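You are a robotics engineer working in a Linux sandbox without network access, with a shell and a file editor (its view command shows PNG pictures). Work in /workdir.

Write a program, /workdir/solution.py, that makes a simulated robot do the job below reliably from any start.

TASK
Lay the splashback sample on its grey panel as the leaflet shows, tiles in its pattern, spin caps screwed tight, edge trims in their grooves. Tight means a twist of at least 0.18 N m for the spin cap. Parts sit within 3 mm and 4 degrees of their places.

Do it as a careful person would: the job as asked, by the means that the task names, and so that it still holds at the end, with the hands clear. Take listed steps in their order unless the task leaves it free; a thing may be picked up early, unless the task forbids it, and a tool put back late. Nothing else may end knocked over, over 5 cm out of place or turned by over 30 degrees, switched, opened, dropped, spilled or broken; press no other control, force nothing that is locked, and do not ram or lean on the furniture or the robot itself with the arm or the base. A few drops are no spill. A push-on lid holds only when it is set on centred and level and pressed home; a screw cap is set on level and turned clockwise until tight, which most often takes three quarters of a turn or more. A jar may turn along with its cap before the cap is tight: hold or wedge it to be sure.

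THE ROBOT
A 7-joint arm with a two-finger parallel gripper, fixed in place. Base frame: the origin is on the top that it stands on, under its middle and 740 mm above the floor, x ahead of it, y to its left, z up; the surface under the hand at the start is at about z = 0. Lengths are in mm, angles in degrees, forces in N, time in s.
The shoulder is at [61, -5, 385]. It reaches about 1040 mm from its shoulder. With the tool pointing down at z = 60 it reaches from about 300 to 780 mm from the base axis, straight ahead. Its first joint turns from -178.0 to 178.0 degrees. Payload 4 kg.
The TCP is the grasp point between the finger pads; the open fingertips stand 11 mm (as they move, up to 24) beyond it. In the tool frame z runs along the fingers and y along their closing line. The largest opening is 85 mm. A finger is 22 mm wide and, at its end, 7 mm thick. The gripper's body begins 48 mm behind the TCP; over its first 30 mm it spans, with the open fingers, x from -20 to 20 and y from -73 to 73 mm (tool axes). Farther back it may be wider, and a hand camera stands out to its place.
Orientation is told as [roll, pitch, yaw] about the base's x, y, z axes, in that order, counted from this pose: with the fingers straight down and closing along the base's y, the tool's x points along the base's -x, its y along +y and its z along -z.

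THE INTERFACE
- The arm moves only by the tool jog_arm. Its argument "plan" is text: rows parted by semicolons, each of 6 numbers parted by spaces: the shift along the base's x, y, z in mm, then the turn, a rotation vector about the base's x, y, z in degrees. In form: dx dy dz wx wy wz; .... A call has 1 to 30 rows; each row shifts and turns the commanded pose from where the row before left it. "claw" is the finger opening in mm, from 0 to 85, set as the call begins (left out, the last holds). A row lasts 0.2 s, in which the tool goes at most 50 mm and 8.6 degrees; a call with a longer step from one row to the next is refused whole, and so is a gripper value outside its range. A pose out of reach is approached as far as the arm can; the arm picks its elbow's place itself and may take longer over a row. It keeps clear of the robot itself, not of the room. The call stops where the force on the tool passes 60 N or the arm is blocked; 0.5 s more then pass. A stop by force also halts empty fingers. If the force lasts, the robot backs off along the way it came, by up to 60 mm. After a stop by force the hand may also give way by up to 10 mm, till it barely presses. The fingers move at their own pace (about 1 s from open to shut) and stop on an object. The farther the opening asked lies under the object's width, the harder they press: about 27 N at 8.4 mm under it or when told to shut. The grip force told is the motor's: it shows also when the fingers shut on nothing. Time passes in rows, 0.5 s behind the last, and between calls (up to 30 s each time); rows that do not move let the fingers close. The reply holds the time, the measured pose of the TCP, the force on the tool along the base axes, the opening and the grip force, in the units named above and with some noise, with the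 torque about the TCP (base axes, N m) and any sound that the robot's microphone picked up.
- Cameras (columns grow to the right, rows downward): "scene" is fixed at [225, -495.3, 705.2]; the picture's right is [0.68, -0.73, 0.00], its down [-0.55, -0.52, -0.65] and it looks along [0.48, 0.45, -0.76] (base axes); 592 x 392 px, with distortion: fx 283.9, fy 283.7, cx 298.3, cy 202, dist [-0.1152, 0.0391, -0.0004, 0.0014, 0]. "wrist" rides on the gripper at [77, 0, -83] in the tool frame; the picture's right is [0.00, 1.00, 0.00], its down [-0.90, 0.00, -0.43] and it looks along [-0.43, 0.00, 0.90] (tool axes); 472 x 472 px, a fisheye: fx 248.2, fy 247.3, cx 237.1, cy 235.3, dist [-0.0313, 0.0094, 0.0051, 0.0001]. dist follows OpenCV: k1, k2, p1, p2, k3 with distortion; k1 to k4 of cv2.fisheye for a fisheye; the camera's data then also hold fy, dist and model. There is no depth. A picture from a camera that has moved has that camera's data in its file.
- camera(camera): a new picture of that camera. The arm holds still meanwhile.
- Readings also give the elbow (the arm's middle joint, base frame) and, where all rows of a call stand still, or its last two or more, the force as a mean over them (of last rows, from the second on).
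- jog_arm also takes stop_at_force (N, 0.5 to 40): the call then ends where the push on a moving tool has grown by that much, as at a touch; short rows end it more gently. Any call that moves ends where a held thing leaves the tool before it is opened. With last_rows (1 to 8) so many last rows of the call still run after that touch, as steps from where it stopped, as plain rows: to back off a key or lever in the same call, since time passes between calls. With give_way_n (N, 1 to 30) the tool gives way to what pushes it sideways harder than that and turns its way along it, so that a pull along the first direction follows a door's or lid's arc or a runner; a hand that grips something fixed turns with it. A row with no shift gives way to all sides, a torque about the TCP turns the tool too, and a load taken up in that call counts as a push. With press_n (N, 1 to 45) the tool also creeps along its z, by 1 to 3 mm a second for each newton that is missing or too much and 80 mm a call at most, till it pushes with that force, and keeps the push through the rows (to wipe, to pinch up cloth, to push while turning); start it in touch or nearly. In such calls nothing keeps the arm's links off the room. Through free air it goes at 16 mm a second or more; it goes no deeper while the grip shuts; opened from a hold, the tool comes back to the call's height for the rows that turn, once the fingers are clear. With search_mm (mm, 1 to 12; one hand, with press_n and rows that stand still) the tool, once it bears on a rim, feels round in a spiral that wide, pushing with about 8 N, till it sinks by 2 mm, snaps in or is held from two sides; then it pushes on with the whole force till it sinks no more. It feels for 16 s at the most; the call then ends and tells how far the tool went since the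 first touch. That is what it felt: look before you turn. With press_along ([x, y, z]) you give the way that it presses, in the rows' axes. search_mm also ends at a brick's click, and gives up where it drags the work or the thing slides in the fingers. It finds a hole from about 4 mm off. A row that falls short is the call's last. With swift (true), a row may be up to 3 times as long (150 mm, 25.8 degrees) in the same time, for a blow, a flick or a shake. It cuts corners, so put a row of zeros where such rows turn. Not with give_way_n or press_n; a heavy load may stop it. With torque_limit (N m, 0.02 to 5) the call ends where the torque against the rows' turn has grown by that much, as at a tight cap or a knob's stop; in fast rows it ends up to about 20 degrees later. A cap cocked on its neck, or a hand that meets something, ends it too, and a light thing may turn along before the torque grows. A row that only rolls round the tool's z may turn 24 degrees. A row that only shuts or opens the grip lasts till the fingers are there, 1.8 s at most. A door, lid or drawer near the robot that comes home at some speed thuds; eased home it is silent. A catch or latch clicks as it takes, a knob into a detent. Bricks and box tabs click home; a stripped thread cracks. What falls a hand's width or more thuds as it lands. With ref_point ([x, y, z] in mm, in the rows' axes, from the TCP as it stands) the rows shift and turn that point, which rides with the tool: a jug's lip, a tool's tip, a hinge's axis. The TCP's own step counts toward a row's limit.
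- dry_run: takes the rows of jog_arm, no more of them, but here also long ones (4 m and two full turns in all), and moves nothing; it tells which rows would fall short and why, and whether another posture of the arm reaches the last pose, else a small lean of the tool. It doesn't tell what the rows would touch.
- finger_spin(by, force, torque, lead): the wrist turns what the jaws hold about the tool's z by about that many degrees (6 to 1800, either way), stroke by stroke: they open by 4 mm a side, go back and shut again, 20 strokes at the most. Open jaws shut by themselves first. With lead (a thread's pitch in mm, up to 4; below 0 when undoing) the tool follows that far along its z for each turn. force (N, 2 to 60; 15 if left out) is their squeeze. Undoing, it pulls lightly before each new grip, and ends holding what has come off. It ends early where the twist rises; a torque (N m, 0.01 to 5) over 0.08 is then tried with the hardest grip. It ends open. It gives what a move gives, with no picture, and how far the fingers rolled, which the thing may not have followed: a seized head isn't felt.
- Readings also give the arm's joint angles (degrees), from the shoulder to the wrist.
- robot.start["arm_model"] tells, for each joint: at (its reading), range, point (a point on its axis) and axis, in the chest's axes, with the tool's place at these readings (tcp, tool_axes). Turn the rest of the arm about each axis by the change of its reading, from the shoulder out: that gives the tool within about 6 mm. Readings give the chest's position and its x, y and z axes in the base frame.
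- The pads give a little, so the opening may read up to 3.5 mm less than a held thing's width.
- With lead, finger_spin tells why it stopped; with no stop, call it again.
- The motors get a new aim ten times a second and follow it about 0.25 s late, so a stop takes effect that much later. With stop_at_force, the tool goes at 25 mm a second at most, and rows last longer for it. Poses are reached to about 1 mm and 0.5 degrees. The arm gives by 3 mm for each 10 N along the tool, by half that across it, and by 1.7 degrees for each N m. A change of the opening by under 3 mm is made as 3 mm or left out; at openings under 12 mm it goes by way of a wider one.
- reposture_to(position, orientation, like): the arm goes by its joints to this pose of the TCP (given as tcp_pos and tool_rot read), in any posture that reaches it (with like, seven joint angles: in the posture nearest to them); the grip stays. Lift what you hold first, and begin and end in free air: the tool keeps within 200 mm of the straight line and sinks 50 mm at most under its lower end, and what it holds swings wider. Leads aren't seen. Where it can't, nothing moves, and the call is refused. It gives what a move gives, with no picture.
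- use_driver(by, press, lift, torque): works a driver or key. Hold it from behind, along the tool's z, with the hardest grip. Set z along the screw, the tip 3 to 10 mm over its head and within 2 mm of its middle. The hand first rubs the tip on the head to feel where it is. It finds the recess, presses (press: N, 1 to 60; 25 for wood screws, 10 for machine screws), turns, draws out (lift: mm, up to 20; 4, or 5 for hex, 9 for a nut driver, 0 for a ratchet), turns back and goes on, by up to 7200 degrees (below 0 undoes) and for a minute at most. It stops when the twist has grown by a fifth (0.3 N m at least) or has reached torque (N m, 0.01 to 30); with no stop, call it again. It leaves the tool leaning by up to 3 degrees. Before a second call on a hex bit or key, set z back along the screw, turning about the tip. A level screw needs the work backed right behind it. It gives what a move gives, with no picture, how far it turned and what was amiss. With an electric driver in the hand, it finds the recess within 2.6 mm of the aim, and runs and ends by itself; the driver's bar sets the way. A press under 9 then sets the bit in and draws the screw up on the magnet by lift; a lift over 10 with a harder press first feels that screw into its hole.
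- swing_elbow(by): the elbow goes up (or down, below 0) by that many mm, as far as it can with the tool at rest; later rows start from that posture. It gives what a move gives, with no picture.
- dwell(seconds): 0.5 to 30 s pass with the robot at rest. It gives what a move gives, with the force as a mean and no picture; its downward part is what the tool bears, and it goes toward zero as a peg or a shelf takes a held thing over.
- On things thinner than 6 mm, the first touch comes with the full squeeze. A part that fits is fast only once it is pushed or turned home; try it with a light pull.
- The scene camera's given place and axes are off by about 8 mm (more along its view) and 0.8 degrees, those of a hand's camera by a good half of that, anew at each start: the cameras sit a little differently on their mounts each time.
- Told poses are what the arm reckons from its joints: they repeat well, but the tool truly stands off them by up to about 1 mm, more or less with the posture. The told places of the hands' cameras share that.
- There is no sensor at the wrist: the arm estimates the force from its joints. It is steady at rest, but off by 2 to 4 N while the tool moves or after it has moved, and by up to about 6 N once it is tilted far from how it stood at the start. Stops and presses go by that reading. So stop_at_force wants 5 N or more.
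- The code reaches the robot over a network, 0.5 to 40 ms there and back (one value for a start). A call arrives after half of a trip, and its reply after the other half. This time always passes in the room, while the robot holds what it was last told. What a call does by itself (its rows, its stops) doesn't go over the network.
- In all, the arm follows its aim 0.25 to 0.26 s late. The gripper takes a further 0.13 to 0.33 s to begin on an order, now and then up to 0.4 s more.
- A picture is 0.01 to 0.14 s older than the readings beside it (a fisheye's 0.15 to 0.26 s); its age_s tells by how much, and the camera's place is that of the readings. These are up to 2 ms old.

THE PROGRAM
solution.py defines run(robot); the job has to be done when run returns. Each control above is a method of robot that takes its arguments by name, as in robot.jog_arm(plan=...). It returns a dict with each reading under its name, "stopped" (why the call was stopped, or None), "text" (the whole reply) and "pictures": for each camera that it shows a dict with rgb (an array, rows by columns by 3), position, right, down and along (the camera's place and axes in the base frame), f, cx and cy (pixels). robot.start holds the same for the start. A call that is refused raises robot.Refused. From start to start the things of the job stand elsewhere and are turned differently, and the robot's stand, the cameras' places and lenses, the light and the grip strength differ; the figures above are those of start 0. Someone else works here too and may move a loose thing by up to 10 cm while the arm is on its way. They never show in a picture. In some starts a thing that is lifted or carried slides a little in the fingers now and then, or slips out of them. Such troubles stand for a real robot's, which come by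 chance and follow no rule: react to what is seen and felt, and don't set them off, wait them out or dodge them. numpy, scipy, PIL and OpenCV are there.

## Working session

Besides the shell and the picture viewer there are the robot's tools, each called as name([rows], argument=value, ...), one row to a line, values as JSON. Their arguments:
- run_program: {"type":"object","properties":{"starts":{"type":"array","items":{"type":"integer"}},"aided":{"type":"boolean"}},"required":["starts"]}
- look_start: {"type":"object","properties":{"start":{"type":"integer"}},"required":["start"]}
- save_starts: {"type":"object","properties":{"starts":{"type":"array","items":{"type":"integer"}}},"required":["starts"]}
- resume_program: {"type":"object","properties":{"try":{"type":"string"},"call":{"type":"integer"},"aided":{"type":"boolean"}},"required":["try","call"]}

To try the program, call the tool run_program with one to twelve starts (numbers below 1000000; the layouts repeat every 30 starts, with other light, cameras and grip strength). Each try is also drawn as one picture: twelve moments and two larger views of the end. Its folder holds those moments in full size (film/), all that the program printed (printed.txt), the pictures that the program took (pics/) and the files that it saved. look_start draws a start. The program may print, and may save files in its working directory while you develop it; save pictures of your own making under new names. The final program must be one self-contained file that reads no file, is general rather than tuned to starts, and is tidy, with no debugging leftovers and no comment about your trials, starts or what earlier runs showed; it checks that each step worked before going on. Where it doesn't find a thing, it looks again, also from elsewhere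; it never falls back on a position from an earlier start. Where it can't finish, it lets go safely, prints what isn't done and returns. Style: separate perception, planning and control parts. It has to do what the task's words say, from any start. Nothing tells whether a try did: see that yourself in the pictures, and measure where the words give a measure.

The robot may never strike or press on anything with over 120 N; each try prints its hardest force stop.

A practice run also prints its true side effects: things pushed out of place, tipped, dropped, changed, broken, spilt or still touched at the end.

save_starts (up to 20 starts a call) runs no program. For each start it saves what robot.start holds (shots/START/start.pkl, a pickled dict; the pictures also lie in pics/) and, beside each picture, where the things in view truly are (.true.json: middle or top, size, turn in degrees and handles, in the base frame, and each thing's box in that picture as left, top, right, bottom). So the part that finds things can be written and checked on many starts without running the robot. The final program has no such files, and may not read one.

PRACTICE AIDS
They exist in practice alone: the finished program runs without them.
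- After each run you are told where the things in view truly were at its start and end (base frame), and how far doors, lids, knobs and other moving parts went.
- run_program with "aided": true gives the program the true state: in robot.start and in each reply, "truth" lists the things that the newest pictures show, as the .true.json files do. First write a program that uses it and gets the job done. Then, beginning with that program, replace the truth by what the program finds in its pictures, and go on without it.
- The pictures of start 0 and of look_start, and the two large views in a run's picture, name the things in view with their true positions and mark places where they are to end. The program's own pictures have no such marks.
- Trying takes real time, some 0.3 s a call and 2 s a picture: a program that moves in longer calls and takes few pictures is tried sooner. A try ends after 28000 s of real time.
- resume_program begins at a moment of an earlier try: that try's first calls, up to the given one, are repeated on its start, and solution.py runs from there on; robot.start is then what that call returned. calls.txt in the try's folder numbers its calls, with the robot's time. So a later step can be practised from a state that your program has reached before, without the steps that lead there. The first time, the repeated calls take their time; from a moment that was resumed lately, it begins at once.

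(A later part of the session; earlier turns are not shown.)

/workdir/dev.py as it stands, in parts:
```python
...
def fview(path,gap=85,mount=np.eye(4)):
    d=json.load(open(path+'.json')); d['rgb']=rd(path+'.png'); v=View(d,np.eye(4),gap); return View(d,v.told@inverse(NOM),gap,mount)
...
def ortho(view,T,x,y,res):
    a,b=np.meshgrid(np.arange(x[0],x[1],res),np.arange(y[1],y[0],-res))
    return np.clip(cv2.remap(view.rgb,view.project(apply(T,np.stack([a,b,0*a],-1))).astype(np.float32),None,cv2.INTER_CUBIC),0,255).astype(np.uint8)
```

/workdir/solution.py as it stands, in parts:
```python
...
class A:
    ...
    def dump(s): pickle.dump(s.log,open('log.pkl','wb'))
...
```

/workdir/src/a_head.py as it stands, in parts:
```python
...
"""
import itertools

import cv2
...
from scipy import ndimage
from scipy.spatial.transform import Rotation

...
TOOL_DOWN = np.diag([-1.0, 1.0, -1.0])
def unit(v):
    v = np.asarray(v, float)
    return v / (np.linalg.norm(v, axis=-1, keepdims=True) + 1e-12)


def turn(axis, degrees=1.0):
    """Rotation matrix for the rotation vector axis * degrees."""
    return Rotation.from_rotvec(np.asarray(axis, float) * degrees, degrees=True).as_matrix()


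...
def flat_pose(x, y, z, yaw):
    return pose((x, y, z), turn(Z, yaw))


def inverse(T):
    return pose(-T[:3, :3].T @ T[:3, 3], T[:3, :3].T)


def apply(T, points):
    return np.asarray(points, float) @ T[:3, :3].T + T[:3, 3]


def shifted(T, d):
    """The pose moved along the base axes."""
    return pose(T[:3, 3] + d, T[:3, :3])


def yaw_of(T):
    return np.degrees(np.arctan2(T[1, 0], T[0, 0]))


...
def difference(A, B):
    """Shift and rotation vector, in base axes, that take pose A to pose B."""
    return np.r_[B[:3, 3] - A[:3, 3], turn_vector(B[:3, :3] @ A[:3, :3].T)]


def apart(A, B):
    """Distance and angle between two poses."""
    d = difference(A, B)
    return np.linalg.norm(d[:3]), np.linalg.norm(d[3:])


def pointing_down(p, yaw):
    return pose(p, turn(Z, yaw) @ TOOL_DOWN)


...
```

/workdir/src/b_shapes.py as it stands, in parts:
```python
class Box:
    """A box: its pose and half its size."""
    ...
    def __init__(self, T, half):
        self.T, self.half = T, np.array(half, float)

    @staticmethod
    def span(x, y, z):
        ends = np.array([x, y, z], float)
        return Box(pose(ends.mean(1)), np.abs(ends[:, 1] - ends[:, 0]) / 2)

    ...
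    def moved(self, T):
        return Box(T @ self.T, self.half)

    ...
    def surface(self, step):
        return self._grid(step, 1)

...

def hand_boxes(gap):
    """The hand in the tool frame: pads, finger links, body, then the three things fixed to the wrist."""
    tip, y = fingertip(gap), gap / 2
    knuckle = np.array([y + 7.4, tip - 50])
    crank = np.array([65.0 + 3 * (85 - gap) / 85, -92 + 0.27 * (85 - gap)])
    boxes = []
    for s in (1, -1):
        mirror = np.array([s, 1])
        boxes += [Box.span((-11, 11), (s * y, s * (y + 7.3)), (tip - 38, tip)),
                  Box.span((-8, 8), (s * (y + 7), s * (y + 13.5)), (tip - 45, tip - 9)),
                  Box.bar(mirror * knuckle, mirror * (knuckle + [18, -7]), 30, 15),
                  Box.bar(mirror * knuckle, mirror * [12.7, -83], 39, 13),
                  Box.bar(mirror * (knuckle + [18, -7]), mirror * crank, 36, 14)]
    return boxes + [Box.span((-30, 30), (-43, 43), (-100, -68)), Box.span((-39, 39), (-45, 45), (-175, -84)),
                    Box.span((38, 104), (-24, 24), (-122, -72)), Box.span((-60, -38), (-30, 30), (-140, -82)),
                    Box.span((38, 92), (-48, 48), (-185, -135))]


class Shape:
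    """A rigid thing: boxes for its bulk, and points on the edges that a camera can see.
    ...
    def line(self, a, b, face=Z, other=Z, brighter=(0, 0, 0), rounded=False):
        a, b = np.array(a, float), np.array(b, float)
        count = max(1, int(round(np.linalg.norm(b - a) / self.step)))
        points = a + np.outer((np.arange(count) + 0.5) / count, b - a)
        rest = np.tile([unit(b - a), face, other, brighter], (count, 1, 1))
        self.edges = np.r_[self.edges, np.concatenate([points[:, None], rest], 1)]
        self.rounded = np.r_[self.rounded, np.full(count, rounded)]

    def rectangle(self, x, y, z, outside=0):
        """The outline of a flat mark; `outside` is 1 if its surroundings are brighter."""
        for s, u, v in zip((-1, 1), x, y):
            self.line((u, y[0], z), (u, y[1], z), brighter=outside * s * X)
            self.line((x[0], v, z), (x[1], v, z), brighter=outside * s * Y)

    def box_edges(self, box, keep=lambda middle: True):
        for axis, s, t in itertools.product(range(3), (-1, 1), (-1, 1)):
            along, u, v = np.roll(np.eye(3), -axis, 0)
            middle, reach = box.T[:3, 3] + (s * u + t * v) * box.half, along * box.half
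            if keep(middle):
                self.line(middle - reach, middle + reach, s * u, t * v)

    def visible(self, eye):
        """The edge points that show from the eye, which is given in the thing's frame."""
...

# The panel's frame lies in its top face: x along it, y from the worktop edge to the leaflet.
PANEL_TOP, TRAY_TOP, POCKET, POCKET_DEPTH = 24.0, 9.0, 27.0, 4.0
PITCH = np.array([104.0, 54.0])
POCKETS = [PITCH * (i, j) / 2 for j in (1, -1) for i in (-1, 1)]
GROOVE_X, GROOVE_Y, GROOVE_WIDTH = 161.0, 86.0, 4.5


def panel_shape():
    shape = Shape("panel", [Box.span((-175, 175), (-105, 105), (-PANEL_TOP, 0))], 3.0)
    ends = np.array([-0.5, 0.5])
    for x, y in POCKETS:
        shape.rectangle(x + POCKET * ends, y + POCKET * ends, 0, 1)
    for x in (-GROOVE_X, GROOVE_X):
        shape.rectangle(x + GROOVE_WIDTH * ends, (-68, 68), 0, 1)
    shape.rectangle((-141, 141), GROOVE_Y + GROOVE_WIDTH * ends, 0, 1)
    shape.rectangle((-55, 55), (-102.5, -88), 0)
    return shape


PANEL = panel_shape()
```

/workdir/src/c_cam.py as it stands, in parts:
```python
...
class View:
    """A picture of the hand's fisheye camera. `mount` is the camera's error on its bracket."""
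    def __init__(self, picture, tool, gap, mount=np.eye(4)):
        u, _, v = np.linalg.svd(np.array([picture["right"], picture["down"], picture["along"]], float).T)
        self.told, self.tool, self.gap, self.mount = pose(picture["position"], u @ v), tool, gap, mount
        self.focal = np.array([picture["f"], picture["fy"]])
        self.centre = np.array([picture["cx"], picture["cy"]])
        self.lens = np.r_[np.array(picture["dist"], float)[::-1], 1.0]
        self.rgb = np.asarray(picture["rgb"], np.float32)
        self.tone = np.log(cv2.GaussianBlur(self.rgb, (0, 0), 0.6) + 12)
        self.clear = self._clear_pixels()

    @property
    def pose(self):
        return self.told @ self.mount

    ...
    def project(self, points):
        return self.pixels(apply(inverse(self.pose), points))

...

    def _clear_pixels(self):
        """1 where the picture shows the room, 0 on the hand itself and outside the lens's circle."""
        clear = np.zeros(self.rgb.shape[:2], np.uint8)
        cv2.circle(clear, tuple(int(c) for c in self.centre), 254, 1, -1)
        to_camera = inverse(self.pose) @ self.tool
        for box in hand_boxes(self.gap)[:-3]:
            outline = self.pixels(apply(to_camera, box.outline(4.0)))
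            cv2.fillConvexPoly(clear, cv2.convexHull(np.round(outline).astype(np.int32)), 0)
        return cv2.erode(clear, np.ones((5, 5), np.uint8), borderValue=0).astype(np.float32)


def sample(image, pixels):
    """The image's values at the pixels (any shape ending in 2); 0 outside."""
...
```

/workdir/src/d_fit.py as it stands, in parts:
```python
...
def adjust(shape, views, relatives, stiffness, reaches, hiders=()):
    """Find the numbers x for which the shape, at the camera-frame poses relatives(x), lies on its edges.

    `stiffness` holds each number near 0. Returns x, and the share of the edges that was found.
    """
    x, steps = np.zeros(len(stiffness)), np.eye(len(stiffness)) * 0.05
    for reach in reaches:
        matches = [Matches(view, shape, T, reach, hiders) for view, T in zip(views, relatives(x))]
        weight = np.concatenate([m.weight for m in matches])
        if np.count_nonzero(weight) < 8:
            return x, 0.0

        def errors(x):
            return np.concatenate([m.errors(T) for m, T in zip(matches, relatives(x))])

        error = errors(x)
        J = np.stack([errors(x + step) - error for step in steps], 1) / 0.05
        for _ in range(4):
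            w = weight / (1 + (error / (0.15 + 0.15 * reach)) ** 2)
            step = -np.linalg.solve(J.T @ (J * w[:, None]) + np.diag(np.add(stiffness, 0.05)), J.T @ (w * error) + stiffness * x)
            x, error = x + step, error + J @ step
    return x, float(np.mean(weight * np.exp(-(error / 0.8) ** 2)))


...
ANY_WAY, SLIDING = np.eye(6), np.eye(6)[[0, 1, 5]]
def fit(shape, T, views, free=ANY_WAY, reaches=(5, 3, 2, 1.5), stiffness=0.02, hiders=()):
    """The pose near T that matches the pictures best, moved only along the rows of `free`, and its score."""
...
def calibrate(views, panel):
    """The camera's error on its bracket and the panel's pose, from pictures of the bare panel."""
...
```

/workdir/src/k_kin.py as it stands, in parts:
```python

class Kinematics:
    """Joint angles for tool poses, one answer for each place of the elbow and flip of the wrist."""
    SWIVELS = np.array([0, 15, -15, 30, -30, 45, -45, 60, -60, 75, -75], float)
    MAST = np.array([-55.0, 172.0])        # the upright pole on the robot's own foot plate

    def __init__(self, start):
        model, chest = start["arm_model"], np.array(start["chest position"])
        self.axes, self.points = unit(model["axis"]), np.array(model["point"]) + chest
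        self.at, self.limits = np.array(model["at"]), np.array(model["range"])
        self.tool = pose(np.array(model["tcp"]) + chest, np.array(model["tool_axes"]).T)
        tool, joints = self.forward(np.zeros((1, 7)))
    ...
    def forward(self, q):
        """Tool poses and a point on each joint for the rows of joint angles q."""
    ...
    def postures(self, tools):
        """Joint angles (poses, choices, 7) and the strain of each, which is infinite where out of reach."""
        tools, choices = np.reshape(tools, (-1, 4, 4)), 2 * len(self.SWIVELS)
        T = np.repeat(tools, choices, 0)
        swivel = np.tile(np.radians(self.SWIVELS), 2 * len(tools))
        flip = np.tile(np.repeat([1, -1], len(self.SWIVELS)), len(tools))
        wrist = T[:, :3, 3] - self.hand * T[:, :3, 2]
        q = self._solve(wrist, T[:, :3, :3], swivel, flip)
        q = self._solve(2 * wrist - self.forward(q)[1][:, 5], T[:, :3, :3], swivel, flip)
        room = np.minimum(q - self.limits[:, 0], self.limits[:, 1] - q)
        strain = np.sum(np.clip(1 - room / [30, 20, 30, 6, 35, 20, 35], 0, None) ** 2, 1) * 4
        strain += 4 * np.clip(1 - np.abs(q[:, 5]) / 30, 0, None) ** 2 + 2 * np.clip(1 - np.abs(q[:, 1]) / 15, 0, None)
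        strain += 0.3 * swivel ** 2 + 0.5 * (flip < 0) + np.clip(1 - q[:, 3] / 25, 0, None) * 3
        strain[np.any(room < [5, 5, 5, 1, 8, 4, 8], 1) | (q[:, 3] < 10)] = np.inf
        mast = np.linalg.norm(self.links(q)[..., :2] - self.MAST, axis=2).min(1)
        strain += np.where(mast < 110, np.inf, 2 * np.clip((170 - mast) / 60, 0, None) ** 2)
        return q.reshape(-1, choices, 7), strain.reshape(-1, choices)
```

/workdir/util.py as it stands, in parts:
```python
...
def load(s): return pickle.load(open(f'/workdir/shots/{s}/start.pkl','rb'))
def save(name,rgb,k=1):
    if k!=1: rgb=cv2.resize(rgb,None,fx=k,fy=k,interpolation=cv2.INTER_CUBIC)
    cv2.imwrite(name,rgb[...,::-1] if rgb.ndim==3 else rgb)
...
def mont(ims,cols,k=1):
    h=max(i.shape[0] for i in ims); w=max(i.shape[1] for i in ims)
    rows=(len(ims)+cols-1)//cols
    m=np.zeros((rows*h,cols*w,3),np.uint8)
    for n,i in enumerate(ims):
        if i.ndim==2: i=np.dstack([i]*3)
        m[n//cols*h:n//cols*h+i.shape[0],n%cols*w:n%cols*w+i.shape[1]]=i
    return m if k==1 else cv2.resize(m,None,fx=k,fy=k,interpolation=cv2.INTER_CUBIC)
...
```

View /workdir/v/a.png

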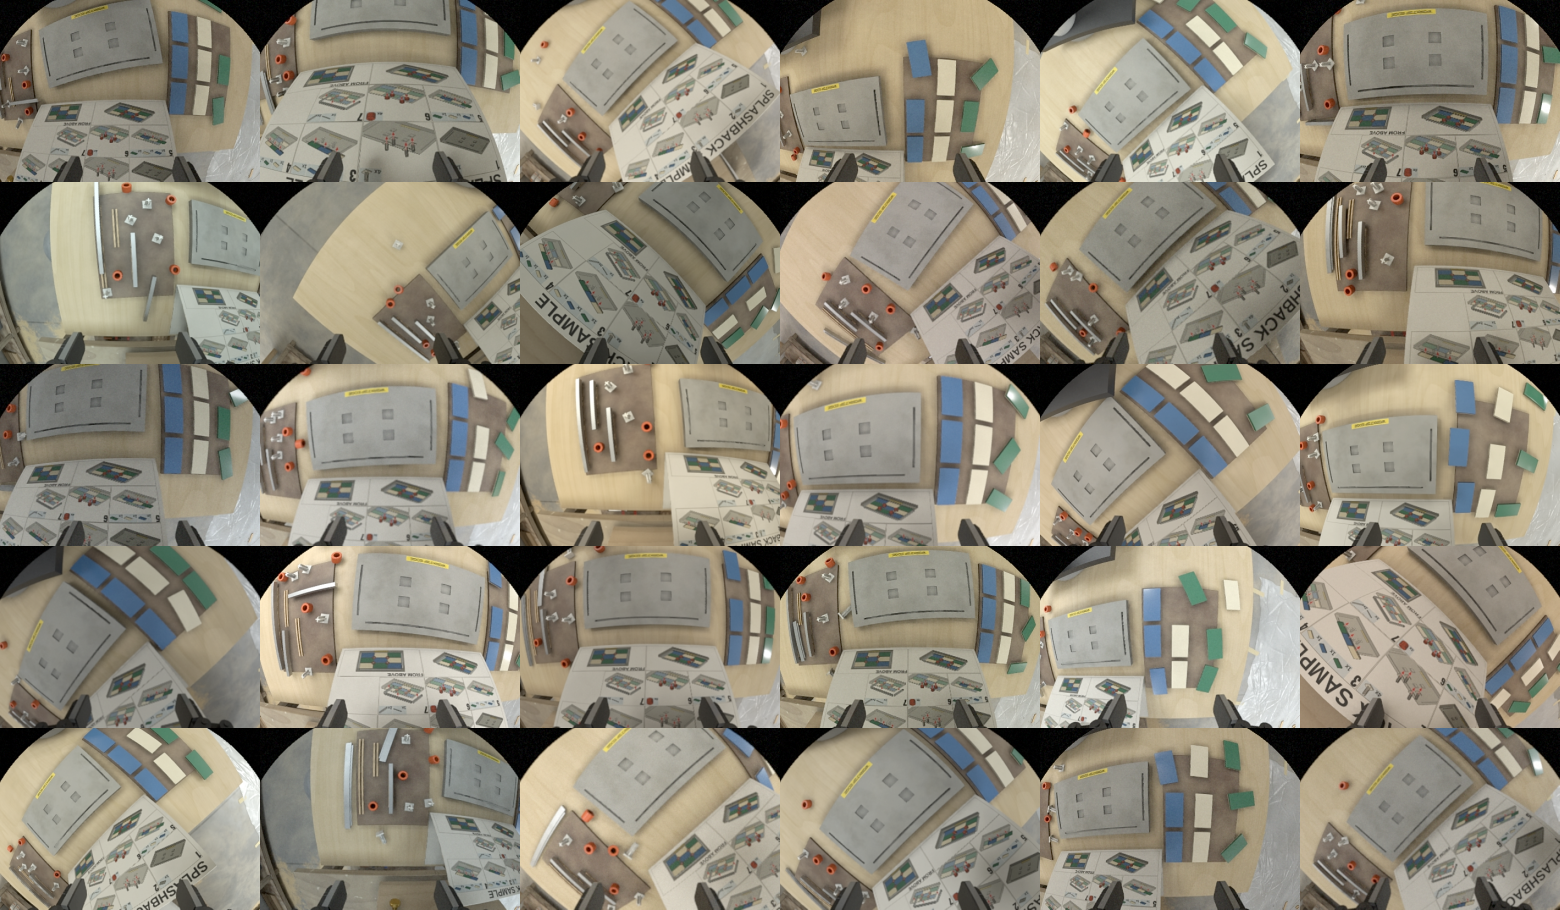

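```bash
cd /workdir && python3 - <<'E'
import re
s=open('src/b_shapes.py').read()
i=s.index("# The panel's frame")
s=s[:i]+'''# The panel's frame lies in its top face: x along it, y from the worktop edge to the leaflet.
# A part's frame lies in the middle of its underside, with z up and x along its length.
PANEL_TOP, TRAY_TOP, POCKET, POCKET_DEPTH = 24.0, 9.0, 27.0, 4.0
PITCH = np.array([104.0, 54.0])
POCKETS = [PITCH * (i, j) / 2 for j in (1, -1) for i in (-1, 1)]
GROOVE_X, GROOVE_Y, GROOVE_WIDTH = 161.0, 86.0, 4.5
POST_HEIGHT, TILE_HEIGHT, CAP_HEIGHT, TRIM_HEIGHT, TONGUE = 43.0, 10.0, 22.0, 25.0, 8.0
SHEET = pose(R=turn(X, 60))         # the leaflet's face, from the middle of its foot


def panel_shape():
    shape = Shape("panel", [Box.span((-175, 175), (-105, 105), (-PANEL_TOP, 0))], 3.0)
    ends = np.array([-0.5, 0.5])
    for x, y in POCKETS:
        shape.rectangle(x + POCKET * ends, y + POCKET * ends, 0, 1)
    for x in (-GROOVE_X, GROOVE_X):
        shape.rectangle(x + GROOVE_WIDTH * ends, (-68, 68), 0, 1)
    shape.rectangle((-141, 141), GROOVE_Y + GROOVE_WIDTH * ends, 0, 1)
    shape.rectangle((-55, 55), (-102.5, -88), 0)
    return shape


def leaflet_shape():
    shape = Shape("leaflet", [], 10.0)
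    shape.rectangle((-214.5, 214.5), (0, 305), 0)
    shape.step = 3.0
    shape.rectangle((45, 161), (13, 82.5), 0, 1)
    shape.edges = shape.edges @ SHEET[:3, :3].T
    return shape


def post_shape():
    base, arm, tip, half, neck = Box.span((-13, 13), (-13, 13), (0, 4)), 7.0, 5.6, 1.5, POST_HEIGHT - 2.5
    shape = Shape("post", [base, Box.span((-arm, arm), (-half, half), (4, POST_HEIGHT)),
                           Box.span((-half, half), (-arm, arm), (4, POST_HEIGHT))], 1.2)
    shape.hiders = [base] + [Box(box.T, box.half - np.where(box.half > 2, 1.0, 0)) for box in shape.boxes[1:]]
    shape.box_edges(base)
    for u, v in ((X, Y), (Y, X), (-X, Y), (-Y, X)):
        top = Z * POST_HEIGHT
        shape.line(u * tip - v * half + top, u * tip + v * half + top, Z, Z, -u)
        for side in (v, -v):
            shape.line((u + side) * half + top, u * tip + side * half + top, Z, Z, -side)
            shape.line(u * arm + side * half + Z * 4, u * arm + side * half + Z * neck, u, side)
    return shape


def cap_shape():
    shape = Shape("cap", [Box(flat_pose(0, 0, CAP_HEIGHT / 2, yaw), (13.2, 4.6, CAP_HEIGHT / 2)) for yaw in (0, 45, 90, 135)], 3.0)
    shape.hiders = []
    count = 32
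    for angle in np.arange(count) * 360 / count:
        out, before, after = (turn(Z, angle + k * 180 / count) @ X for k in (0, -1, 1))
        side = np.cross(Z, out)
        for up, z in ((Z, CAP_HEIGHT), (-Z, 0)):
            shape.line(out * 13.8 - side + Z * z, out * 13.8 + side + Z * z, up, out)
            shape.line(out * 8 - side + Z * z, out * 8 + side + Z * z, up, up, out)
        shape.line(out * 14, out * 14 + Z * CAP_HEIGHT, before, after, rounded=True)
    return shape


def tile_shape():
    shape = Shape("tile", [Box.span((-50, 50), (-25, 25), (0, TILE_HEIGHT))], 2.5)
    shape.box_edges(shape.boxes[0])
    return shape


def trim_shape(name, length, tongue):
    shape = Shape(name, [Box.span((-length / 2, length / 2), (-6, 6), (TONGUE, TRIM_HEIGHT)),
                         Box.span((-tongue / 2, tongue / 2), (-1.75, 1.75), (0, TONGUE))], 2.5)
    shape.box_edges(shape.boxes[0])
    shape.box_edges(shape.boxes[1], lambda middle: middle[2] < TONGUE - 1)
    return shape


PANEL, LEAFLET, POST, CAP, TILE = panel_shape(), leaflet_shape(), post_shape(), cap_shape(), tile_shape()
SHORT_TRIM, LONG_TRIM = trim_shape("short trim", 156, 134), trim_shape("long trim", 308, 280)
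'''
open('src/b_shapes.py','w').write(s)
s=open('src/c_cam.py').read()
s=s.replace('''        self.clear = self._clear_pixels()
''','''        self.clear = self._clear_pixels()
        self.grain = self._grain()
''')
s=s.replace('''    def _clear_pixels(self):''','''    def ground(self, pixels, height):
        """Where the rays through the pixels meet the level plane at that height."""
        rays, eye = self.rays(pixels), self.pose[:3, 3]
        return eye + rays * ((height - eye[2]) / np.minimum(rays[..., 2], -0.05))[..., None]

    def _grain(self):
        """The direction of the edges, as a vector of twice its angle, with a length near 1 on a clear edge."""
        grey = self.tone.mean(2, keepdims=True)
        layers = np.dstack([grey, 1.7 * cv2.GaussianBlur(self.tone - grey, (0, 0), 0.8)])
        dx, dy = (cv2.Sobel(layers, -1, *d, scale=1 / 8) for d in ((1, 0), (0, 1)))
        moments = cv2.GaussianBlur(np.dstack([(dy * dy - dx * dx).sum(2), -2 * (dx * dy).sum(2), (dx * dx + dy * dy).sum(2)]), (0, 0), 1.0)
        return moments[..., :2] / (moments[..., 2:] + 0.035 ** 2) * self.clear[..., None]

    def _clear_pixels(self):''')
open('src/c_cam.py','w').write(s)
E
cat > src/e_find.py <<'E'


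def lattice(*ranges):
    return np.array(list(itertools.product(*ranges)), float)


def search(shape, poses, shifts, views, keep=3, points=70):
    """The few best of the given poses, each moved by the shift that lays its edges on those of the pictures."""
    results = []
    for T in poses:
        total, seen = np.zeros(len(shifts)), 0.1 * points * len(views)
        for view in views:
            edges = shape.visible(apply(inverse(T), view.pose[:3, 3]))
            edges = edges[::len(edges) // points + 1]
            if len(edges):
                at = apply(T, edges[:, 0])
                dx, dy = unit(view.project(apply(T, edges[:, 0] + 0.2 * edges[:, 1])) - view.project(at)).T
                pixels = view.project(at + shifts[:, None])
                total = total + np.einsum("snk,nk->s", sample(view.grain, pixels), np.c_[dx * dx - dy * dy, 2 * dx * dy])
                seen = seen + sample(view.clear, pixels).sum(1)
        best = np.argmax(total / seen)
        results.append(((total / seen)[best], shifted(T, shifts[best])))
    return [T for _, T in sorted(results, key=lambda result: -result[0])[:keep]]


def best_fit(shape, guesses, views, **options):
    return max((fit(shape, T, views, **options) for T in guesses), key=lambda result: result[1], default=(None, 0.0))


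def blobs(mask, least):
    """The pixels (column, row) of each patch of the mask that has at least so many."""
    labels, _ = ndimage.label(mask)
    found = [np.argwhere(labels[box] == n + 1)[:, ::-1] + (box[1].start, box[0].start)
             for n, box in enumerate(ndimage.find_objects(labels)) if labels[box].size >= least]
    return [pixels.astype(float) for pixels in found if len(pixels) >= least]


def main_axis(points):
    """Middle, heading and spreads (along, across) of points on a level plane."""
    spread, axes = np.linalg.eigh(np.cov(points[:, :2].T))
    return points.mean(0), np.degrees(np.arctan2(axes[1, 1], axes[0, 1])), np.sqrt(12 * np.abs(spread[::-1]))


def find_panel(views):
    """The panel's pose and its score, starting from the yellow label on its near edge."""
    guesses = []
    for view in views:
        r, g, b = np.moveaxis(cv2.GaussianBlur(view.tone, (0, 0), 1.0), 2, 0)
        yellow = np.minimum(r, g + 0.15) - b
        stands_out = yellow - cv2.morphologyEx(yellow, cv2.MORPH_OPEN, np.ones((41, 41), np.uint8))
        for pixels in blobs(cv2.dilate(np.uint8((stands_out > 0.3) & (yellow > 0.5)), np.ones((3, 3))) * view.clear, 60):
            middle, heading, (length, width) = main_axis(view.ground(pixels, PANEL_TOP))
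            if 50 < length < 160 and width < 35 and np.hypot(*middle[:2]) < 800:
                poses = [flat_pose(*middle, heading + turned) @ pose((0, 95, 0)) for turned in (-3, 0, 3, 177, 180, 183)]
                shifts = lattice(range(-24, 25, 4), (-4, 0, 4), [0]) @ turn(Z, heading).T
                guesses += search(PANEL, poses, shifts, [view], keep=1)
    guesses = [fit(PANEL, T, views, SLIDING, (9, 6, 4))[0] for T in guesses]
    return best_fit(PANEL, guesses, views, free=SLIDING, reaches=(4, 3, 2))


def find_leaflet(views, panel):
    """The pose of the leaflet's foot, which stands somewhere behind the panel, and its score."""
    poses = [panel @ flat_pose(0, 0, -PANEL_TOP, yaw) for yaw in range(-20, 21, 2)]
    shifts = lattice(range(-140, 141, 5), range(100, 281, 4), [0]) @ panel[:3, :3].T
    return best_fit(LEAFLET, search(LEAFLET, poses, shifts, views, keep=4), views, free=SLIDING)
E
cat > t2.py <<'E'
from dev import *
ims=[]
for n in range(30):
    v=fview(f'shots/{n}/pics/000_wrist'); t0=time.time()
    P,s=find_panel([v]); t1=time.time()
    tr=[t for c in ('scene','wrist') for t in json.load(open(f'shots/{n}/pics/000_{c}.true.json'))['things'] if 'panel' in t['name']][0]
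    PT=flat_pose(*tr['centre'][:2],24,tr['yaw'])
    L,s2=find_leaflet([v],PT); rel=inverse(PT)@L
    print(n,'%.2f'%s,difference(PT,P)[[0,1,5]].round(0) if P is not None else None,'%.1fs'%(t1-t0),'| %.2f'%s2,rel[:2,3].round(0),round(yaw_of(rel)),round(yaw_of(L),1),(turn(Z,-45*round(yaw_of(L)/45))@L[:3,3]).round(0),'%.1fs'%(time.time()-t1))
    ims.append(ortho(v,L@SHEET,(20,190),(0,100),1.0))
save('v/a.png',mont(ims,8))
E
python3 t2.py
```

```text
0 0.86 [ 1. -5. -0.] 0.0s | 0.79 [ 40. 185.] -10 -90.2 [-110.  450.    0.] 0.3s
1 0.00 None 0.0s | 0.14 [-141.   99.] -16 -106.1 [-267.  358.    0.] 0.0s
2 0.42 [ 6. -4.  0.] 0.0s | 0.44 [ -8. 144.] 1 -43.8 [138. 494.   0.] 0.3s
3 0.54 [ 1. -9.  0.] 0.0s | 0.74 [ -2. 134.] -2 -90.0 [-200.  502.    0.] 0.3s
4 0.90 [ 2. -4.  0.] 0.0s | 0.85 [  2. 137.] 4 -45.0 [140. 497.   0.] 0.3s
5 0.56 [ 5. -2. -0.] 0.0s | 0.69 [ 12. 133.] 0 -89.1 [-165.  501.    0.] 0.3s
6 0.00 None 0.0s | 0.88 [ -0. 175.] -1 -90.3 [-168.  492.    0.] 0.3s
7 0.54 [-6. -9.  1.] 0.0s | 0.66 [-11. 179.] 0 -44.5 [233. 487.   0.] 0.3s
8 0.72 [-151.  130. -179.] 0.0s | 0.22 [ 75. 193.] 0 -131.7 [-109.  448.    0.] 0.1s
9 0.75 [ 4.  1. -0.] 0.0s | 0.75 [ 39. 204.] -12 -45.8 [237. 502.   0.] 0.3s
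10 0.48 [ 2.  5. -0.] 0.0s | 0.47 [ 11. 132.] -1 -45.3 [137. 501.   0.] 0.3s
11 0.25 [ -13. -472.  -96.] 0.0s | 0.65 [-11. 158.] 1 -90.0 [-117.  501.    0.] 0.3s
12 0.73 [-0. -4. -0.] 0.0s | 0.82 [  7. 185.] 2 -90.1 [-59. 498.   0.] 0.3s
13 0.46 [ 3. -6. -0.] 0.0s | 0.49 [  2. 145.] -2 -90.2 [-167.  499.    0.] 0.3s
14 0.76 [-1. -1.  0.] 0.0s | 0.81 [ 21. 138.] -5 -90.1 [-217.  497.    0.] 0.3s
15 0.62 [ 0. -1. -0.] 0.0s | 0.81 [  5. 132.] 0 -90.2 [-161.  500.    0.] 0.3s
16 0.52 [-1. -2. -0.] 0.1s | 0.67 [ -8. 204.] 4 -45.9 [133. 494.   0.] 0.3s
17 0.40 [ 2. -4. -1.] 0.0s | 0.70 [ -2. 139.] 0 -90.5 [-154.  504.    0.] 0.3s
18 0.44 [4. 4. 1.] 0.0s | 0.65 [ 20. 112.] 1 -42.0 [135. 451.   0.] 0.3s
19 0.55 [ 2. -0. -1.] 0.0s | 0.67 [ -4. 147.] 3 -90.5 [-166.  485.    0.] 0.3s
20 0.57 [-2.  3.  0.] 0.1s | 0.60 [ -7. 161.] 0 -89.7 [-172.  496.    0.] 0.4s
21 0.62 [ 1. -3.  0.] 0.0s | 0.64 [ 28. 186.] -4 -89.0 [-165.  496.    0.] 0.3s
22 0.54 [-6.  2. -0.] 0.0s | 0.68 [ -4. 138.] 0 -88.9 [-70. 487.   0.] 0.3s
23 0.00 None 0.0s | 0.19 [ 46. 113.] -10 -147.6 [-174.  394.    0.] 0.1s
24 0.59 [-6.  3. -0.] 0.0s | 0.61 [ -9. 178.] 3 -45.5 [229. 494.   0.] 0.3s
25 0.00 None 0.0s | 0.73 [ -1. 156.] 2 -90.5 [-168.  451.    0.] 0.2s
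26 0.78 [ 1. -3.  0.] 0.0s | 0.81 [ 19. 212.] -2 -45.1 [235. 497.   0.] 0.3s
27 0.50 [-3. -2.  1.] 0.1s | 0.71 [ 22. 142.] 0 -44.9 [138. 497.   0.] 0.3s
28 0.80 [ 1. -4.  0.] 0.0s | 0.82 [  7. 166.] 0 -90.2 [-108.  501.    0.] 0.3s
29 0.50 [ 6. -2.  1.] 0.0s | 0.52 [ -8. 134.] 0 -44.9 [229. 499.   0.] 0.3s
```

View /workdir/v/a.png

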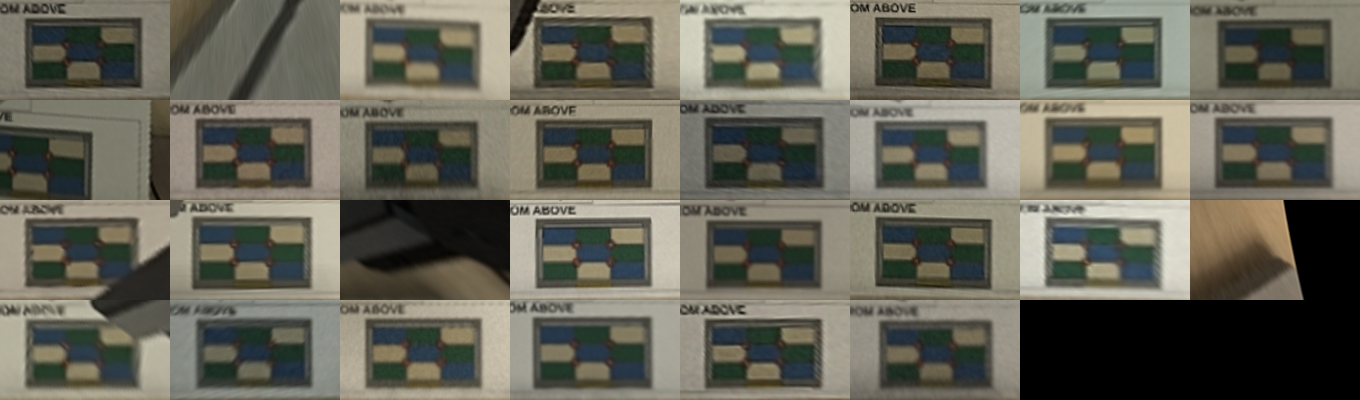

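```bash
cd /workdir && python3 - <<'E'
s=open('src/b_shapes.py').read()
s=s.replace('''        self.T, self.half = T, np.array(half, float)
''','''        self.T, self.half = T, np.array(half, float)
        reach = np.abs(T[:3, :3]) @ self.half
        self.low, self.high = T[:3, 3] - reach, T[:3, 3] + reach
''')
s=s.replace("def hand_boxes(gap):","@functools.lru_cache(None)\ndef hand_boxes(gap):")
open('src/b_shapes.py','w').write(s)
s=open('src/a_head.py').read()
s=s.replace("import itertools\n","import functools\nimport itertools\n")
s=s.replace("from scipy.spatial.transform","from scipy.optimize import linear_sum_assignment\nfrom scipy.spatial.transform")
s=s.replace('''def pointing_down''','''def between(A, B, share):
    d = difference(A, B) * share
    return pose(A[:3, 3] + d[:3], turn(d[3:]) @ A[:3, :3])


def pointing_down''')
open('src/a_head.py','w').write(s)
s=open('src/d_fit.py').read()
s=s.replace("return x, float(np.mean(weight * np.exp(-(error / 0.8) ** 2)))","return x, float(np.sum(weight * np.exp(-(error / 0.8) ** 2)) / (len(weight) + 15))")
open('src/d_fit.py','w').write(s)
s=open('src/k_kin.py').read()
s=s.replace("\n\nclass Kinematics","\n\n# ======================================================================== planning\n\nclass Kinematics",1)
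s=s.replace("strain += 4 * np.clip(1 - np.abs(q[:, 5]) / 30, 0, None) ** 2 + 2 * np.clip(1 - np.abs(q[:, 1]) / 15, 0, None)",
"""wrist_freedom = np.hypot(np.sin(np.radians(q[:, 5])), 0.4 * np.cos(np.radians(q[:, 4])))
        strain += 8 * np.clip(1 - wrist_freedom / 0.45, 0, None) ** 2 + 2 * np.clip(1 - np.abs(q[:, 1]) / 15, 0, None)""")
open('src/k_kin.py','w').write(s)
E
cat >> src/e_find.py <<'E'


COLOURS = ("blue", "green", "cream")
TILE_CHROMA = np.array([[-0.50, 0.42], [-0.52, -0.22], [0.07, -0.20]])     # log red and log blue, over green


def chroma(tone):
    return tone[..., [0, 2]] - tone[..., [1]]


def shade(views, points):
    """The median tone at the points, over all pictures that show them."""
    tones = [sample(view.tone, pixels)[sample(view.clear, pixels) > 0.99] for view in views for pixels in [view.project(points)]]
    tones = np.concatenate(tones)
    return np.median(tones, 0) if len(tones) else None


def read_pattern(views, leaflet):
    """The colour that the leaflet's view from above gives each tile, by (column, row); None if it is unclear."""
    patch, cells = lattice((-8, -4, 0, 4, 8), (-3, 0, 3), [0]), list(itertools.product((-1, 0, 1), repeat=2))
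    paper = shade(views, apply(leaflet @ SHEET, patch + (26, 45, 0)))
    tones = [shade(views, apply(leaflet @ SHEET, patch + (103 + 34.5 * i, 48 + 17.9 * j, 0))) for i, j in cells]
    if paper is None or any(tone is None for tone in tones):
        return None
    misfit = np.linalg.norm(chroma(np.array(tones) - paper)[:, None] - TILE_CHROMA, axis=2)
    chosen = linear_sum_assignment(np.repeat(misfit, 3, 1))[1] // 3
    return {cell: COLOURS[k] for cell, k in zip(cells, chosen)} if np.sum(chosen != misfit.argmin(1)) == 0 else None
E
cat > src/l_route.py <<'E'


@functools.lru_cache(None)
def hand_points(gap, step):
    boxes = hand_boxes(gap)
    return np.concatenate([box.surface(step if box.high[2] > -15 else 2.5 * step) for box in boxes])


def clearance(points, boxes, enough=30.0):
    """The least distance of the points from the table and the boxes, or `enough` if it is more."""
    least = min(enough, points[:, 2].min())
    low, high = points.min(0), points.max(0)
    for box in boxes:
        margin = max(least, 0)
        if np.all(box.low - margin < high) and np.all(box.high + margin > low):
            near = points[points[:, 2] < box.high[2] + margin]
            least = min(least, box.distance(near).min(initial=least))
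    return least


ROBOT_FOOT = [Box.span((-105, 135), (-150, 235), (0, 105)), Box.span((-90, -20), (137, 207), (0, 900))]
ROBOT_COLUMN = Box.span((-90, 125), (-90, 90), (0, 330))
LEAFLET_BULK = [Box.span((-220, 220), (0, 312), (-30, 2)).moved(SHEET), Box.span((-220, 220), (90, 240), (0, 150)),
                Box.span((-260, 420), (215, 800), (0, 450))]     # the sheet, its stand, and the cabinet behind it
ARM_RADIUS = 65.0


class Router:
    """Finds postures for tool poses, and ways between them that keep clear of the room."""

    def __init__(self, kinematics, room):
        self.kinematics, self.room = kinematics, room

    def options(self, tools, near):
        """For each tool pose its cheapest posture, coming from the joint angles `near`, and the cost."""
        q, strain = self.kinematics.postures(tools)
        cost = strain + np.abs(q - near) @ [1, 1, 1.5, 1, 1.5, 1.5, 0.6] / 200
        pick = np.arange(len(q)), cost.argmin(1)
        return q[pick], cost[pick]

    def leg_clearance(self, a, b, body):
        """The clearance of the arm, and of the points `body` on its tool, at steps from joint angles a to b."""
        q = np.linspace(a, b, int(np.abs(b - a).max() / 3) + 2)
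        tools, links = self.kinematics.forward(q)[0], self.kinematics.links(q)
        obstacles, furniture = self.room.obstacles(), self.room.furniture()
        return np.array([min(clearance(apply(tool, body), obstacles), clearance(link, furniture, 100) - ARM_RADIUS)
                         for tool, link in zip(tools, links)])

    def _clear(self, way, body):
        first, last = (self.leg_clearance(q, q, body)[0] for q in (way[0], way[-1]))
        gaps = np.concatenate([self.leg_clearance(a, b, body) for a, b in zip(way, way[1:])])
        steps = np.arange(len(gaps))
        return np.all(gaps >= np.minimum(22, np.minimum(first - 2 + 2 * steps, last - 2 + 2 * steps[::-1])))

    def _ways(self, a, b):
        yield [a, b]
        tools = self.kinematics.forward(np.array([a, b, (a + b) / 2]))[0]
        for height in (110, 160, 230, 320, 400):
            raised = [shifted(T, Z * max(0, height - T[2, 3])) for T in tools]
            raised[2] = pointing_down(raised[2][:3, 3], yaw_of(raised[2]) + 180)
            inner = shifted(raised[2], unit(raised[2][:3, 3] * (1, 1, 0)) * (400 - np.hypot(*raised[2][:2, 3])))
            stops = []
            for T, old, near in zip(raised + [inner], list(tools) + [None], (a, b, (a + b) / 2, (a + b) / 2)):
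                q, cost = (near[None], [0]) if old is not None and np.allclose(T, old) else self.options(T, near)
                stops.append([q[0]] if np.isfinite(cost[0]) else [])
            for middle in ([], stops[2], stops[3]):
                yield [a] + stops[0] + middle + stops[1] + [b]

    def route(self, a, b, body):
        """Postures that lead from a to b in short legs, or None."""
        for way in self._ways(a, b):
            if self._clear(way, body):
                legs = [(p, q) for p, q in zip(way, way[1:]) if np.abs(q - p).max() > 0.01]
                return [stop for p, q in legs for stop in np.linspace(p, q, int(np.abs(q - p)[:6].max() / 70) + 2)[1:]]
        return None

    def viewpoints(self, point, height, near, body, yaw=None):
        """Postures that put the camera about `height` over the point, the best first."""
        outward = unit((point - self.kinematics.shoulder) * (1, 1, 0))
        tools, penalty = [], []
        for turned, rise, out, lean in itertools.product(range(-150, 181, 30), (0, 50, 110), (0, 70, -70, 150), (0, 20)):
            R = turn(np.cross(Z, outward), lean) @ turn(Z, turned + (yaw or 0)) @ TOOL_DOWN
            tools.append(pose(point + Z * (height + rise) + outward * out - R @ CAMERA, R))
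            penalty.append(rise / 35 + abs(out) / 50 + lean / 12 + (0 if yaw is None else abs(turned) / 25))
        q, cost = self.options(np.array(tools), near)
        cost += penalty
        return (q[k] for k in np.argsort(cost) if np.isfinite(cost[k]) and self.leg_clearance(q[k], q[k], body)[0] >= 22)
E
cat > src/p_arm.py <<'E'


# ========================================================================= control

class Trouble(Exception):
    """A step did not go as planned."""


class Arm:
    """The robot's controls. `aim` is the commanded pose, to which the rows of a jog add."""

    def __init__(self, robot, router):
        self.robot, self.router, self.state = robot, router, robot.start
        self.aim, self.mount, self.load = self.tool, np.eye(4), np.zeros((0, 3))

    @property
    def tool(self):
        return pose(self.state["tcp_pos"], Rotation.from_euler("xyz", self.state["tool_rot"], degrees=True).as_matrix() @ TOOL_DOWN)

    @property
    def joints(self):
        return np.array(self.state["joint angles"], float)

    @property
    def gap(self):
        return float(np.clip(self.state["finger_gap"], 0, 85))

    @property
    def body(self):
        """Points on the hand and on what it holds, in the tool frame."""
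        return np.r_[hand_points(round(self.gap), 11.0), self.load]

    def command(self, name, **arguments):
        """Run a control; returns why it was stopped, or None."""
        self.state = getattr(self.robot, name)(**arguments)
        return self.state["stopped"]

    def follow(self, poses, step=20.0, **options):
        """Move through the poses in straight lines, by `step` mm a row; returns why it was stopped, or None."""
        rows = []
        for a, b in zip([self.aim] + poses, poses):
            distance, angle = apart(a, b)
            count = int(max(distance / step, angle / 6) + 1)
            rows += [(difference(a, b) / count, between(a, b, (k + 1) / count)) for k in range(count)]
        for first in range(0, len(rows), 30):
            batch = rows[first:first + 30]
            stopped = self.command("jog_arm", plan=";".join(" ".join("%.3f" % v for v in row) for row, _ in batch), **options)
            self.aim = self.tool if stopped else batch[-1][1]
            if stopped:
                return stopped
        return None

    def grip(self, gap):
        self.follow([self.aim] * 2, claw=float(np.clip(gap, 0, 85)))

    def travel(self, postures):
        """Go by the joints to the first of the postures to which there is a clear way."""
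        for goal in itertools.islice(postures, 5):
            route = self.router.route(self.joints, goal, self.body)
            try:
                for q in route or []:
                    self.aim = self.router.kinematics.forward(q[None])[0][0]
                    angles = Rotation.from_matrix(self.aim[:3, :3] @ TOOL_DOWN).as_euler("xyz", degrees=True)
                    if self.command("reposture_to", position=self.aim[:3, 3].tolist(), orientation=angles.tolist(), like=q.tolist()):
                        self.aim = self.tool
                        raise Trouble("the arm was stopped on its way")
            except self.robot.Refused:
                self.aim = self.tool
                continue
            if route is not None:
                return
        raise Trouble("there is no clear way")

    def look(self):
        self.command("dwell", seconds=0.5)
        return View(self.robot.camera(camera="wrist")["pictures"]["wrist"], self.tool, round(self.gap), self.mount)

    def look_at(self, point, height, yaw=None):
        self.travel(self.router.viewpoints(np.array(point, float), height, self.joints, self.body, yaw))
        return self.look()
E
python3 - <<'E'
s=open('/workdir/src/b_shapes.py').read()
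s=s.replace("@functools.lru_cache(None)\ndef hand_boxes","CAMERA = np.array([77.0, 0.0, -83.0])     # the hand's camera, in the tool frame\n\n\n@functools.lru_cache(None)\ndef hand_boxes")
open('/workdir/src/b_shapes.py','w').write(s)
E
cat > src/x_exp.py <<'E'

import pickle, time, traceback
LOG=[]
_look=Arm.look
def look(self):
    self.command("dwell", seconds=0.5)
    o=self.robot.camera(camera="wrist")
    LOG.append(dict(pic=o['pictures']['wrist'],state={k:v for k,v in self.state.items() if k not in('pictures','truth')},tag=TAG[0],truth=o.get('truth'),mount=self.mount))
    return View(o["pictures"]["wrist"], self.tool, round(self.gap), self.mount)
Arm.look=look; TAG=['']
_command=Arm.command
def command(self,name,**k):
    try: r=_command(self,name,**k)
    except self.robot.Refused as e:
        print('   REFUSED',name,k,e); raise
    s=self.state
    if name!='dwell': print('  ',name[:4],s['t'],s['tcp_pos'],s['tool_rot'],'F',s['force'],'g',s['finger_gap'],s['grip_force'],'q',np.round(s['joint angles']).astype(int).tolist() if name[0]=='r' else '',{a:b for a,b in k.items() if a not in('plan','position','orientation','like')} or '',r or '')
    return r
Arm.command=command
np.set_printoptions(precision=2,suppress=True,linewidth=170)
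E
cat > e1.py <<'E'
class Room:
    def __init__(s): s.panel=s.leaflet=None
    def furniture(s): return [] if s.leaflet is None else [b.moved(s.leaflet) for b in LEAFLET_BULK]
    def obstacles(s): return s.furniture()+ROBOT_FOOT+[ROBOT_COLUMN,Box.span((-2000,2000),(-2000,2000),(0,275 if s.leaflet is None else 64))]
def run(robot):
    room=Room(); arm=Arm(robot,Router(Kinematics(robot.start),room)); R={}
    try:
        arm.follow([shifted(arm.aim,Z*max(0,340-arm.aim[2,3]))])
        TAG[0]='high'; views=[]
        for az in (0,45,-45):
            views.append(arm.look_at(turn(Z,az)@X*370,430,az+180-0))
            P,s=find_panel(views); print('panel',s,P if P is None else (P[:3,3],yaw_of(P)))
            if s>0.35: break
        views=[arm.look_at(apply(P,(dx,0,-24)),400,yaw_of(P)-90) for dx in (-70,90)]
        P,s=fit(PANEL,P,views,SLIDING,(9,6,4,2)); L,s2=find_leaflet(views,P); print('panel',s,P[:3,3],'leaflet',s2,L[:3,3],yaw_of(L),read_pattern(views,L))
        room.leaflet=L; TAG[0]='cal'
        cal=[arm.look_at(apply(P,(x,y,0)),170,yaw_of(P)+a) for x,y,a in ((60,0,0),(40,-30,-50),(0,20,-90),(-40,-30,-130),(-60,0,180))]
        m,P,s=calibrate(cal,P); print('cal',s,difference(np.eye(4),m),P[:3,3],yaw_of(P)); arm.mount=m
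        R.update(mount=m,panel=P,leaflet=L); TAG[0]='survey'
        for x,y in ((-250,-320),(-300,-70),(-450,-70),(-420,-320),(-130,-400),(130,-420),(400,-380),(270,-270),(450,-200),(450,0),(290,-40)):
            try: arm.look_at(apply(L,(x,y,0)),270,yaw_of(L)+(180 if x<0 else 0))
            except Trouble as e: print('skip',x,y,e)
    except Exception: traceback.print_exc(file=__import__('sys').stdout)
    pickle.dump(dict(log=LOG,**R),open('log.pkl','wb'))
E
cat > mk.sh <<'E'
#!/bin/bash
cd /workdir; cat src/[a-w]_*.py src/x_exp.py $1 > solution.py; python3 -c "import ast;ast.parse(open('solution.py').read())"
E
chmod +x mk.sh; ./mk.sh e1.py
cat > t2.py <<'E'
from dev import *
exec(open('e1.py').read().split('def run')[0])
st=load(0); room=Room(); r=Router(Kinematics(st),room); body=hand_points(85,11.0); print(len(body))
q=np.array(st['joint angles'])
for yaw in (0,90,180,270):
    t=time.time(); g=next(r.viewpoints(np.array([370.,0,0]),430,q,body,yaw)); T=r.kinematics.forward(g[None])[0][0]; print(yaw,g.round(),T[:3,3],T[:3,0],time.time()-t); t=time.time(); w=r.route(q,g,body); print(w and len(w),time.time()-t)
for n in (0,2,9,12,25):
    v=fview(f'shots/{n}/pics/000_wrist')
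    tr=[t for c in ('scene','wrist') for t in json.load(open(f'shots/{n}/pics/000_{c}.true.json'))['things'] if 'panel' in t['name']][0]
    L,_=find_leaflet([v],flat_pose(*tr['centre'][:2],24,tr['yaw'])); patch=lattice((-8, -4, 0, 4, 8), (-3, 0, 3), [0])
    paper=shade([v],apply(L@SHEET,patch+(26,45,0)));print([chroma(shade([v],apply(L@SHEET,patch+(103+34.5*i,48+17.9,0)))-paper) for i in (-1,0,1)],read_pattern([v],L) is not None)
E
python3 t2.py
```

```text
496
0 [-50.  37. -81. 100.  37.  77. 141.] [447.51  -0.3  347.16] [-1. -0.  0.] 0.06951260566711426
1 0.002501249313354492
90 [ -38.   13.  -61.  111.   13.   63. -118.] [370.99  76.53 347.05] [ 0. -1.  0.] 0.060246944427490234
1 0.006974935531616211
180 [ 59. -12.  50. 125.  11.  63. -15.] [292.66  -0.82 346.97] [ 1.  0. -0.] 0.0609133243560791
2 0.004640817642211914
270 [-66.  13. -61. 111.  13.  63.  90.] [370.64 -77.98 347.05] [-0.  1. -0.] 0.06014585494995117
2 0.002819538116455078
[array([-0.3 ,  0.29], dtype=float32), array([-0.4 , -0.15], dtype=float32), array([ 0.05, -0.13], dtype=float32)] True
[array([-0.28,  0.28], dtype=float32), array([-0.4 , -0.19], dtype=float32), array([ 0.04, -0.12], dtype=float32)] True
[array([-0.31,  0.31], dtype=float32), array([-0.41, -0.18], dtype=float32), array([ 0.05, -0.15], dtype=float32)] True
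[array([-0.3 ,  0.31], dtype=float32), array([-0.42, -0.17], dtype=float32), array([ 0.04, -0.12], dtype=float32)] True
[array([-0.28,  0.28], dtype=float32), array([-0.37, -0.15], dtype=float32), array([ 0.05, -0.12], dtype=float32)] True
```

```bash
cd /workdir && sed -i 's/^TILE_CHROMA = .*/PRINTED_CHROMA = np.array([[-0.30, 0.30], [-0.40, -0.17], [0.05, -0.13]])     # log red and log blue over green, against the paper/; s/- TILE_CHROMA, axis=2/- PRINTED_CHROMA, axis=2/' src/e_find.py && sed -i 's/apply(P,(dx,0,-24))/apply(P,(dx,70,-24))/' e1.py && ./mk.sh e1.py
```

```text
(no output)
```

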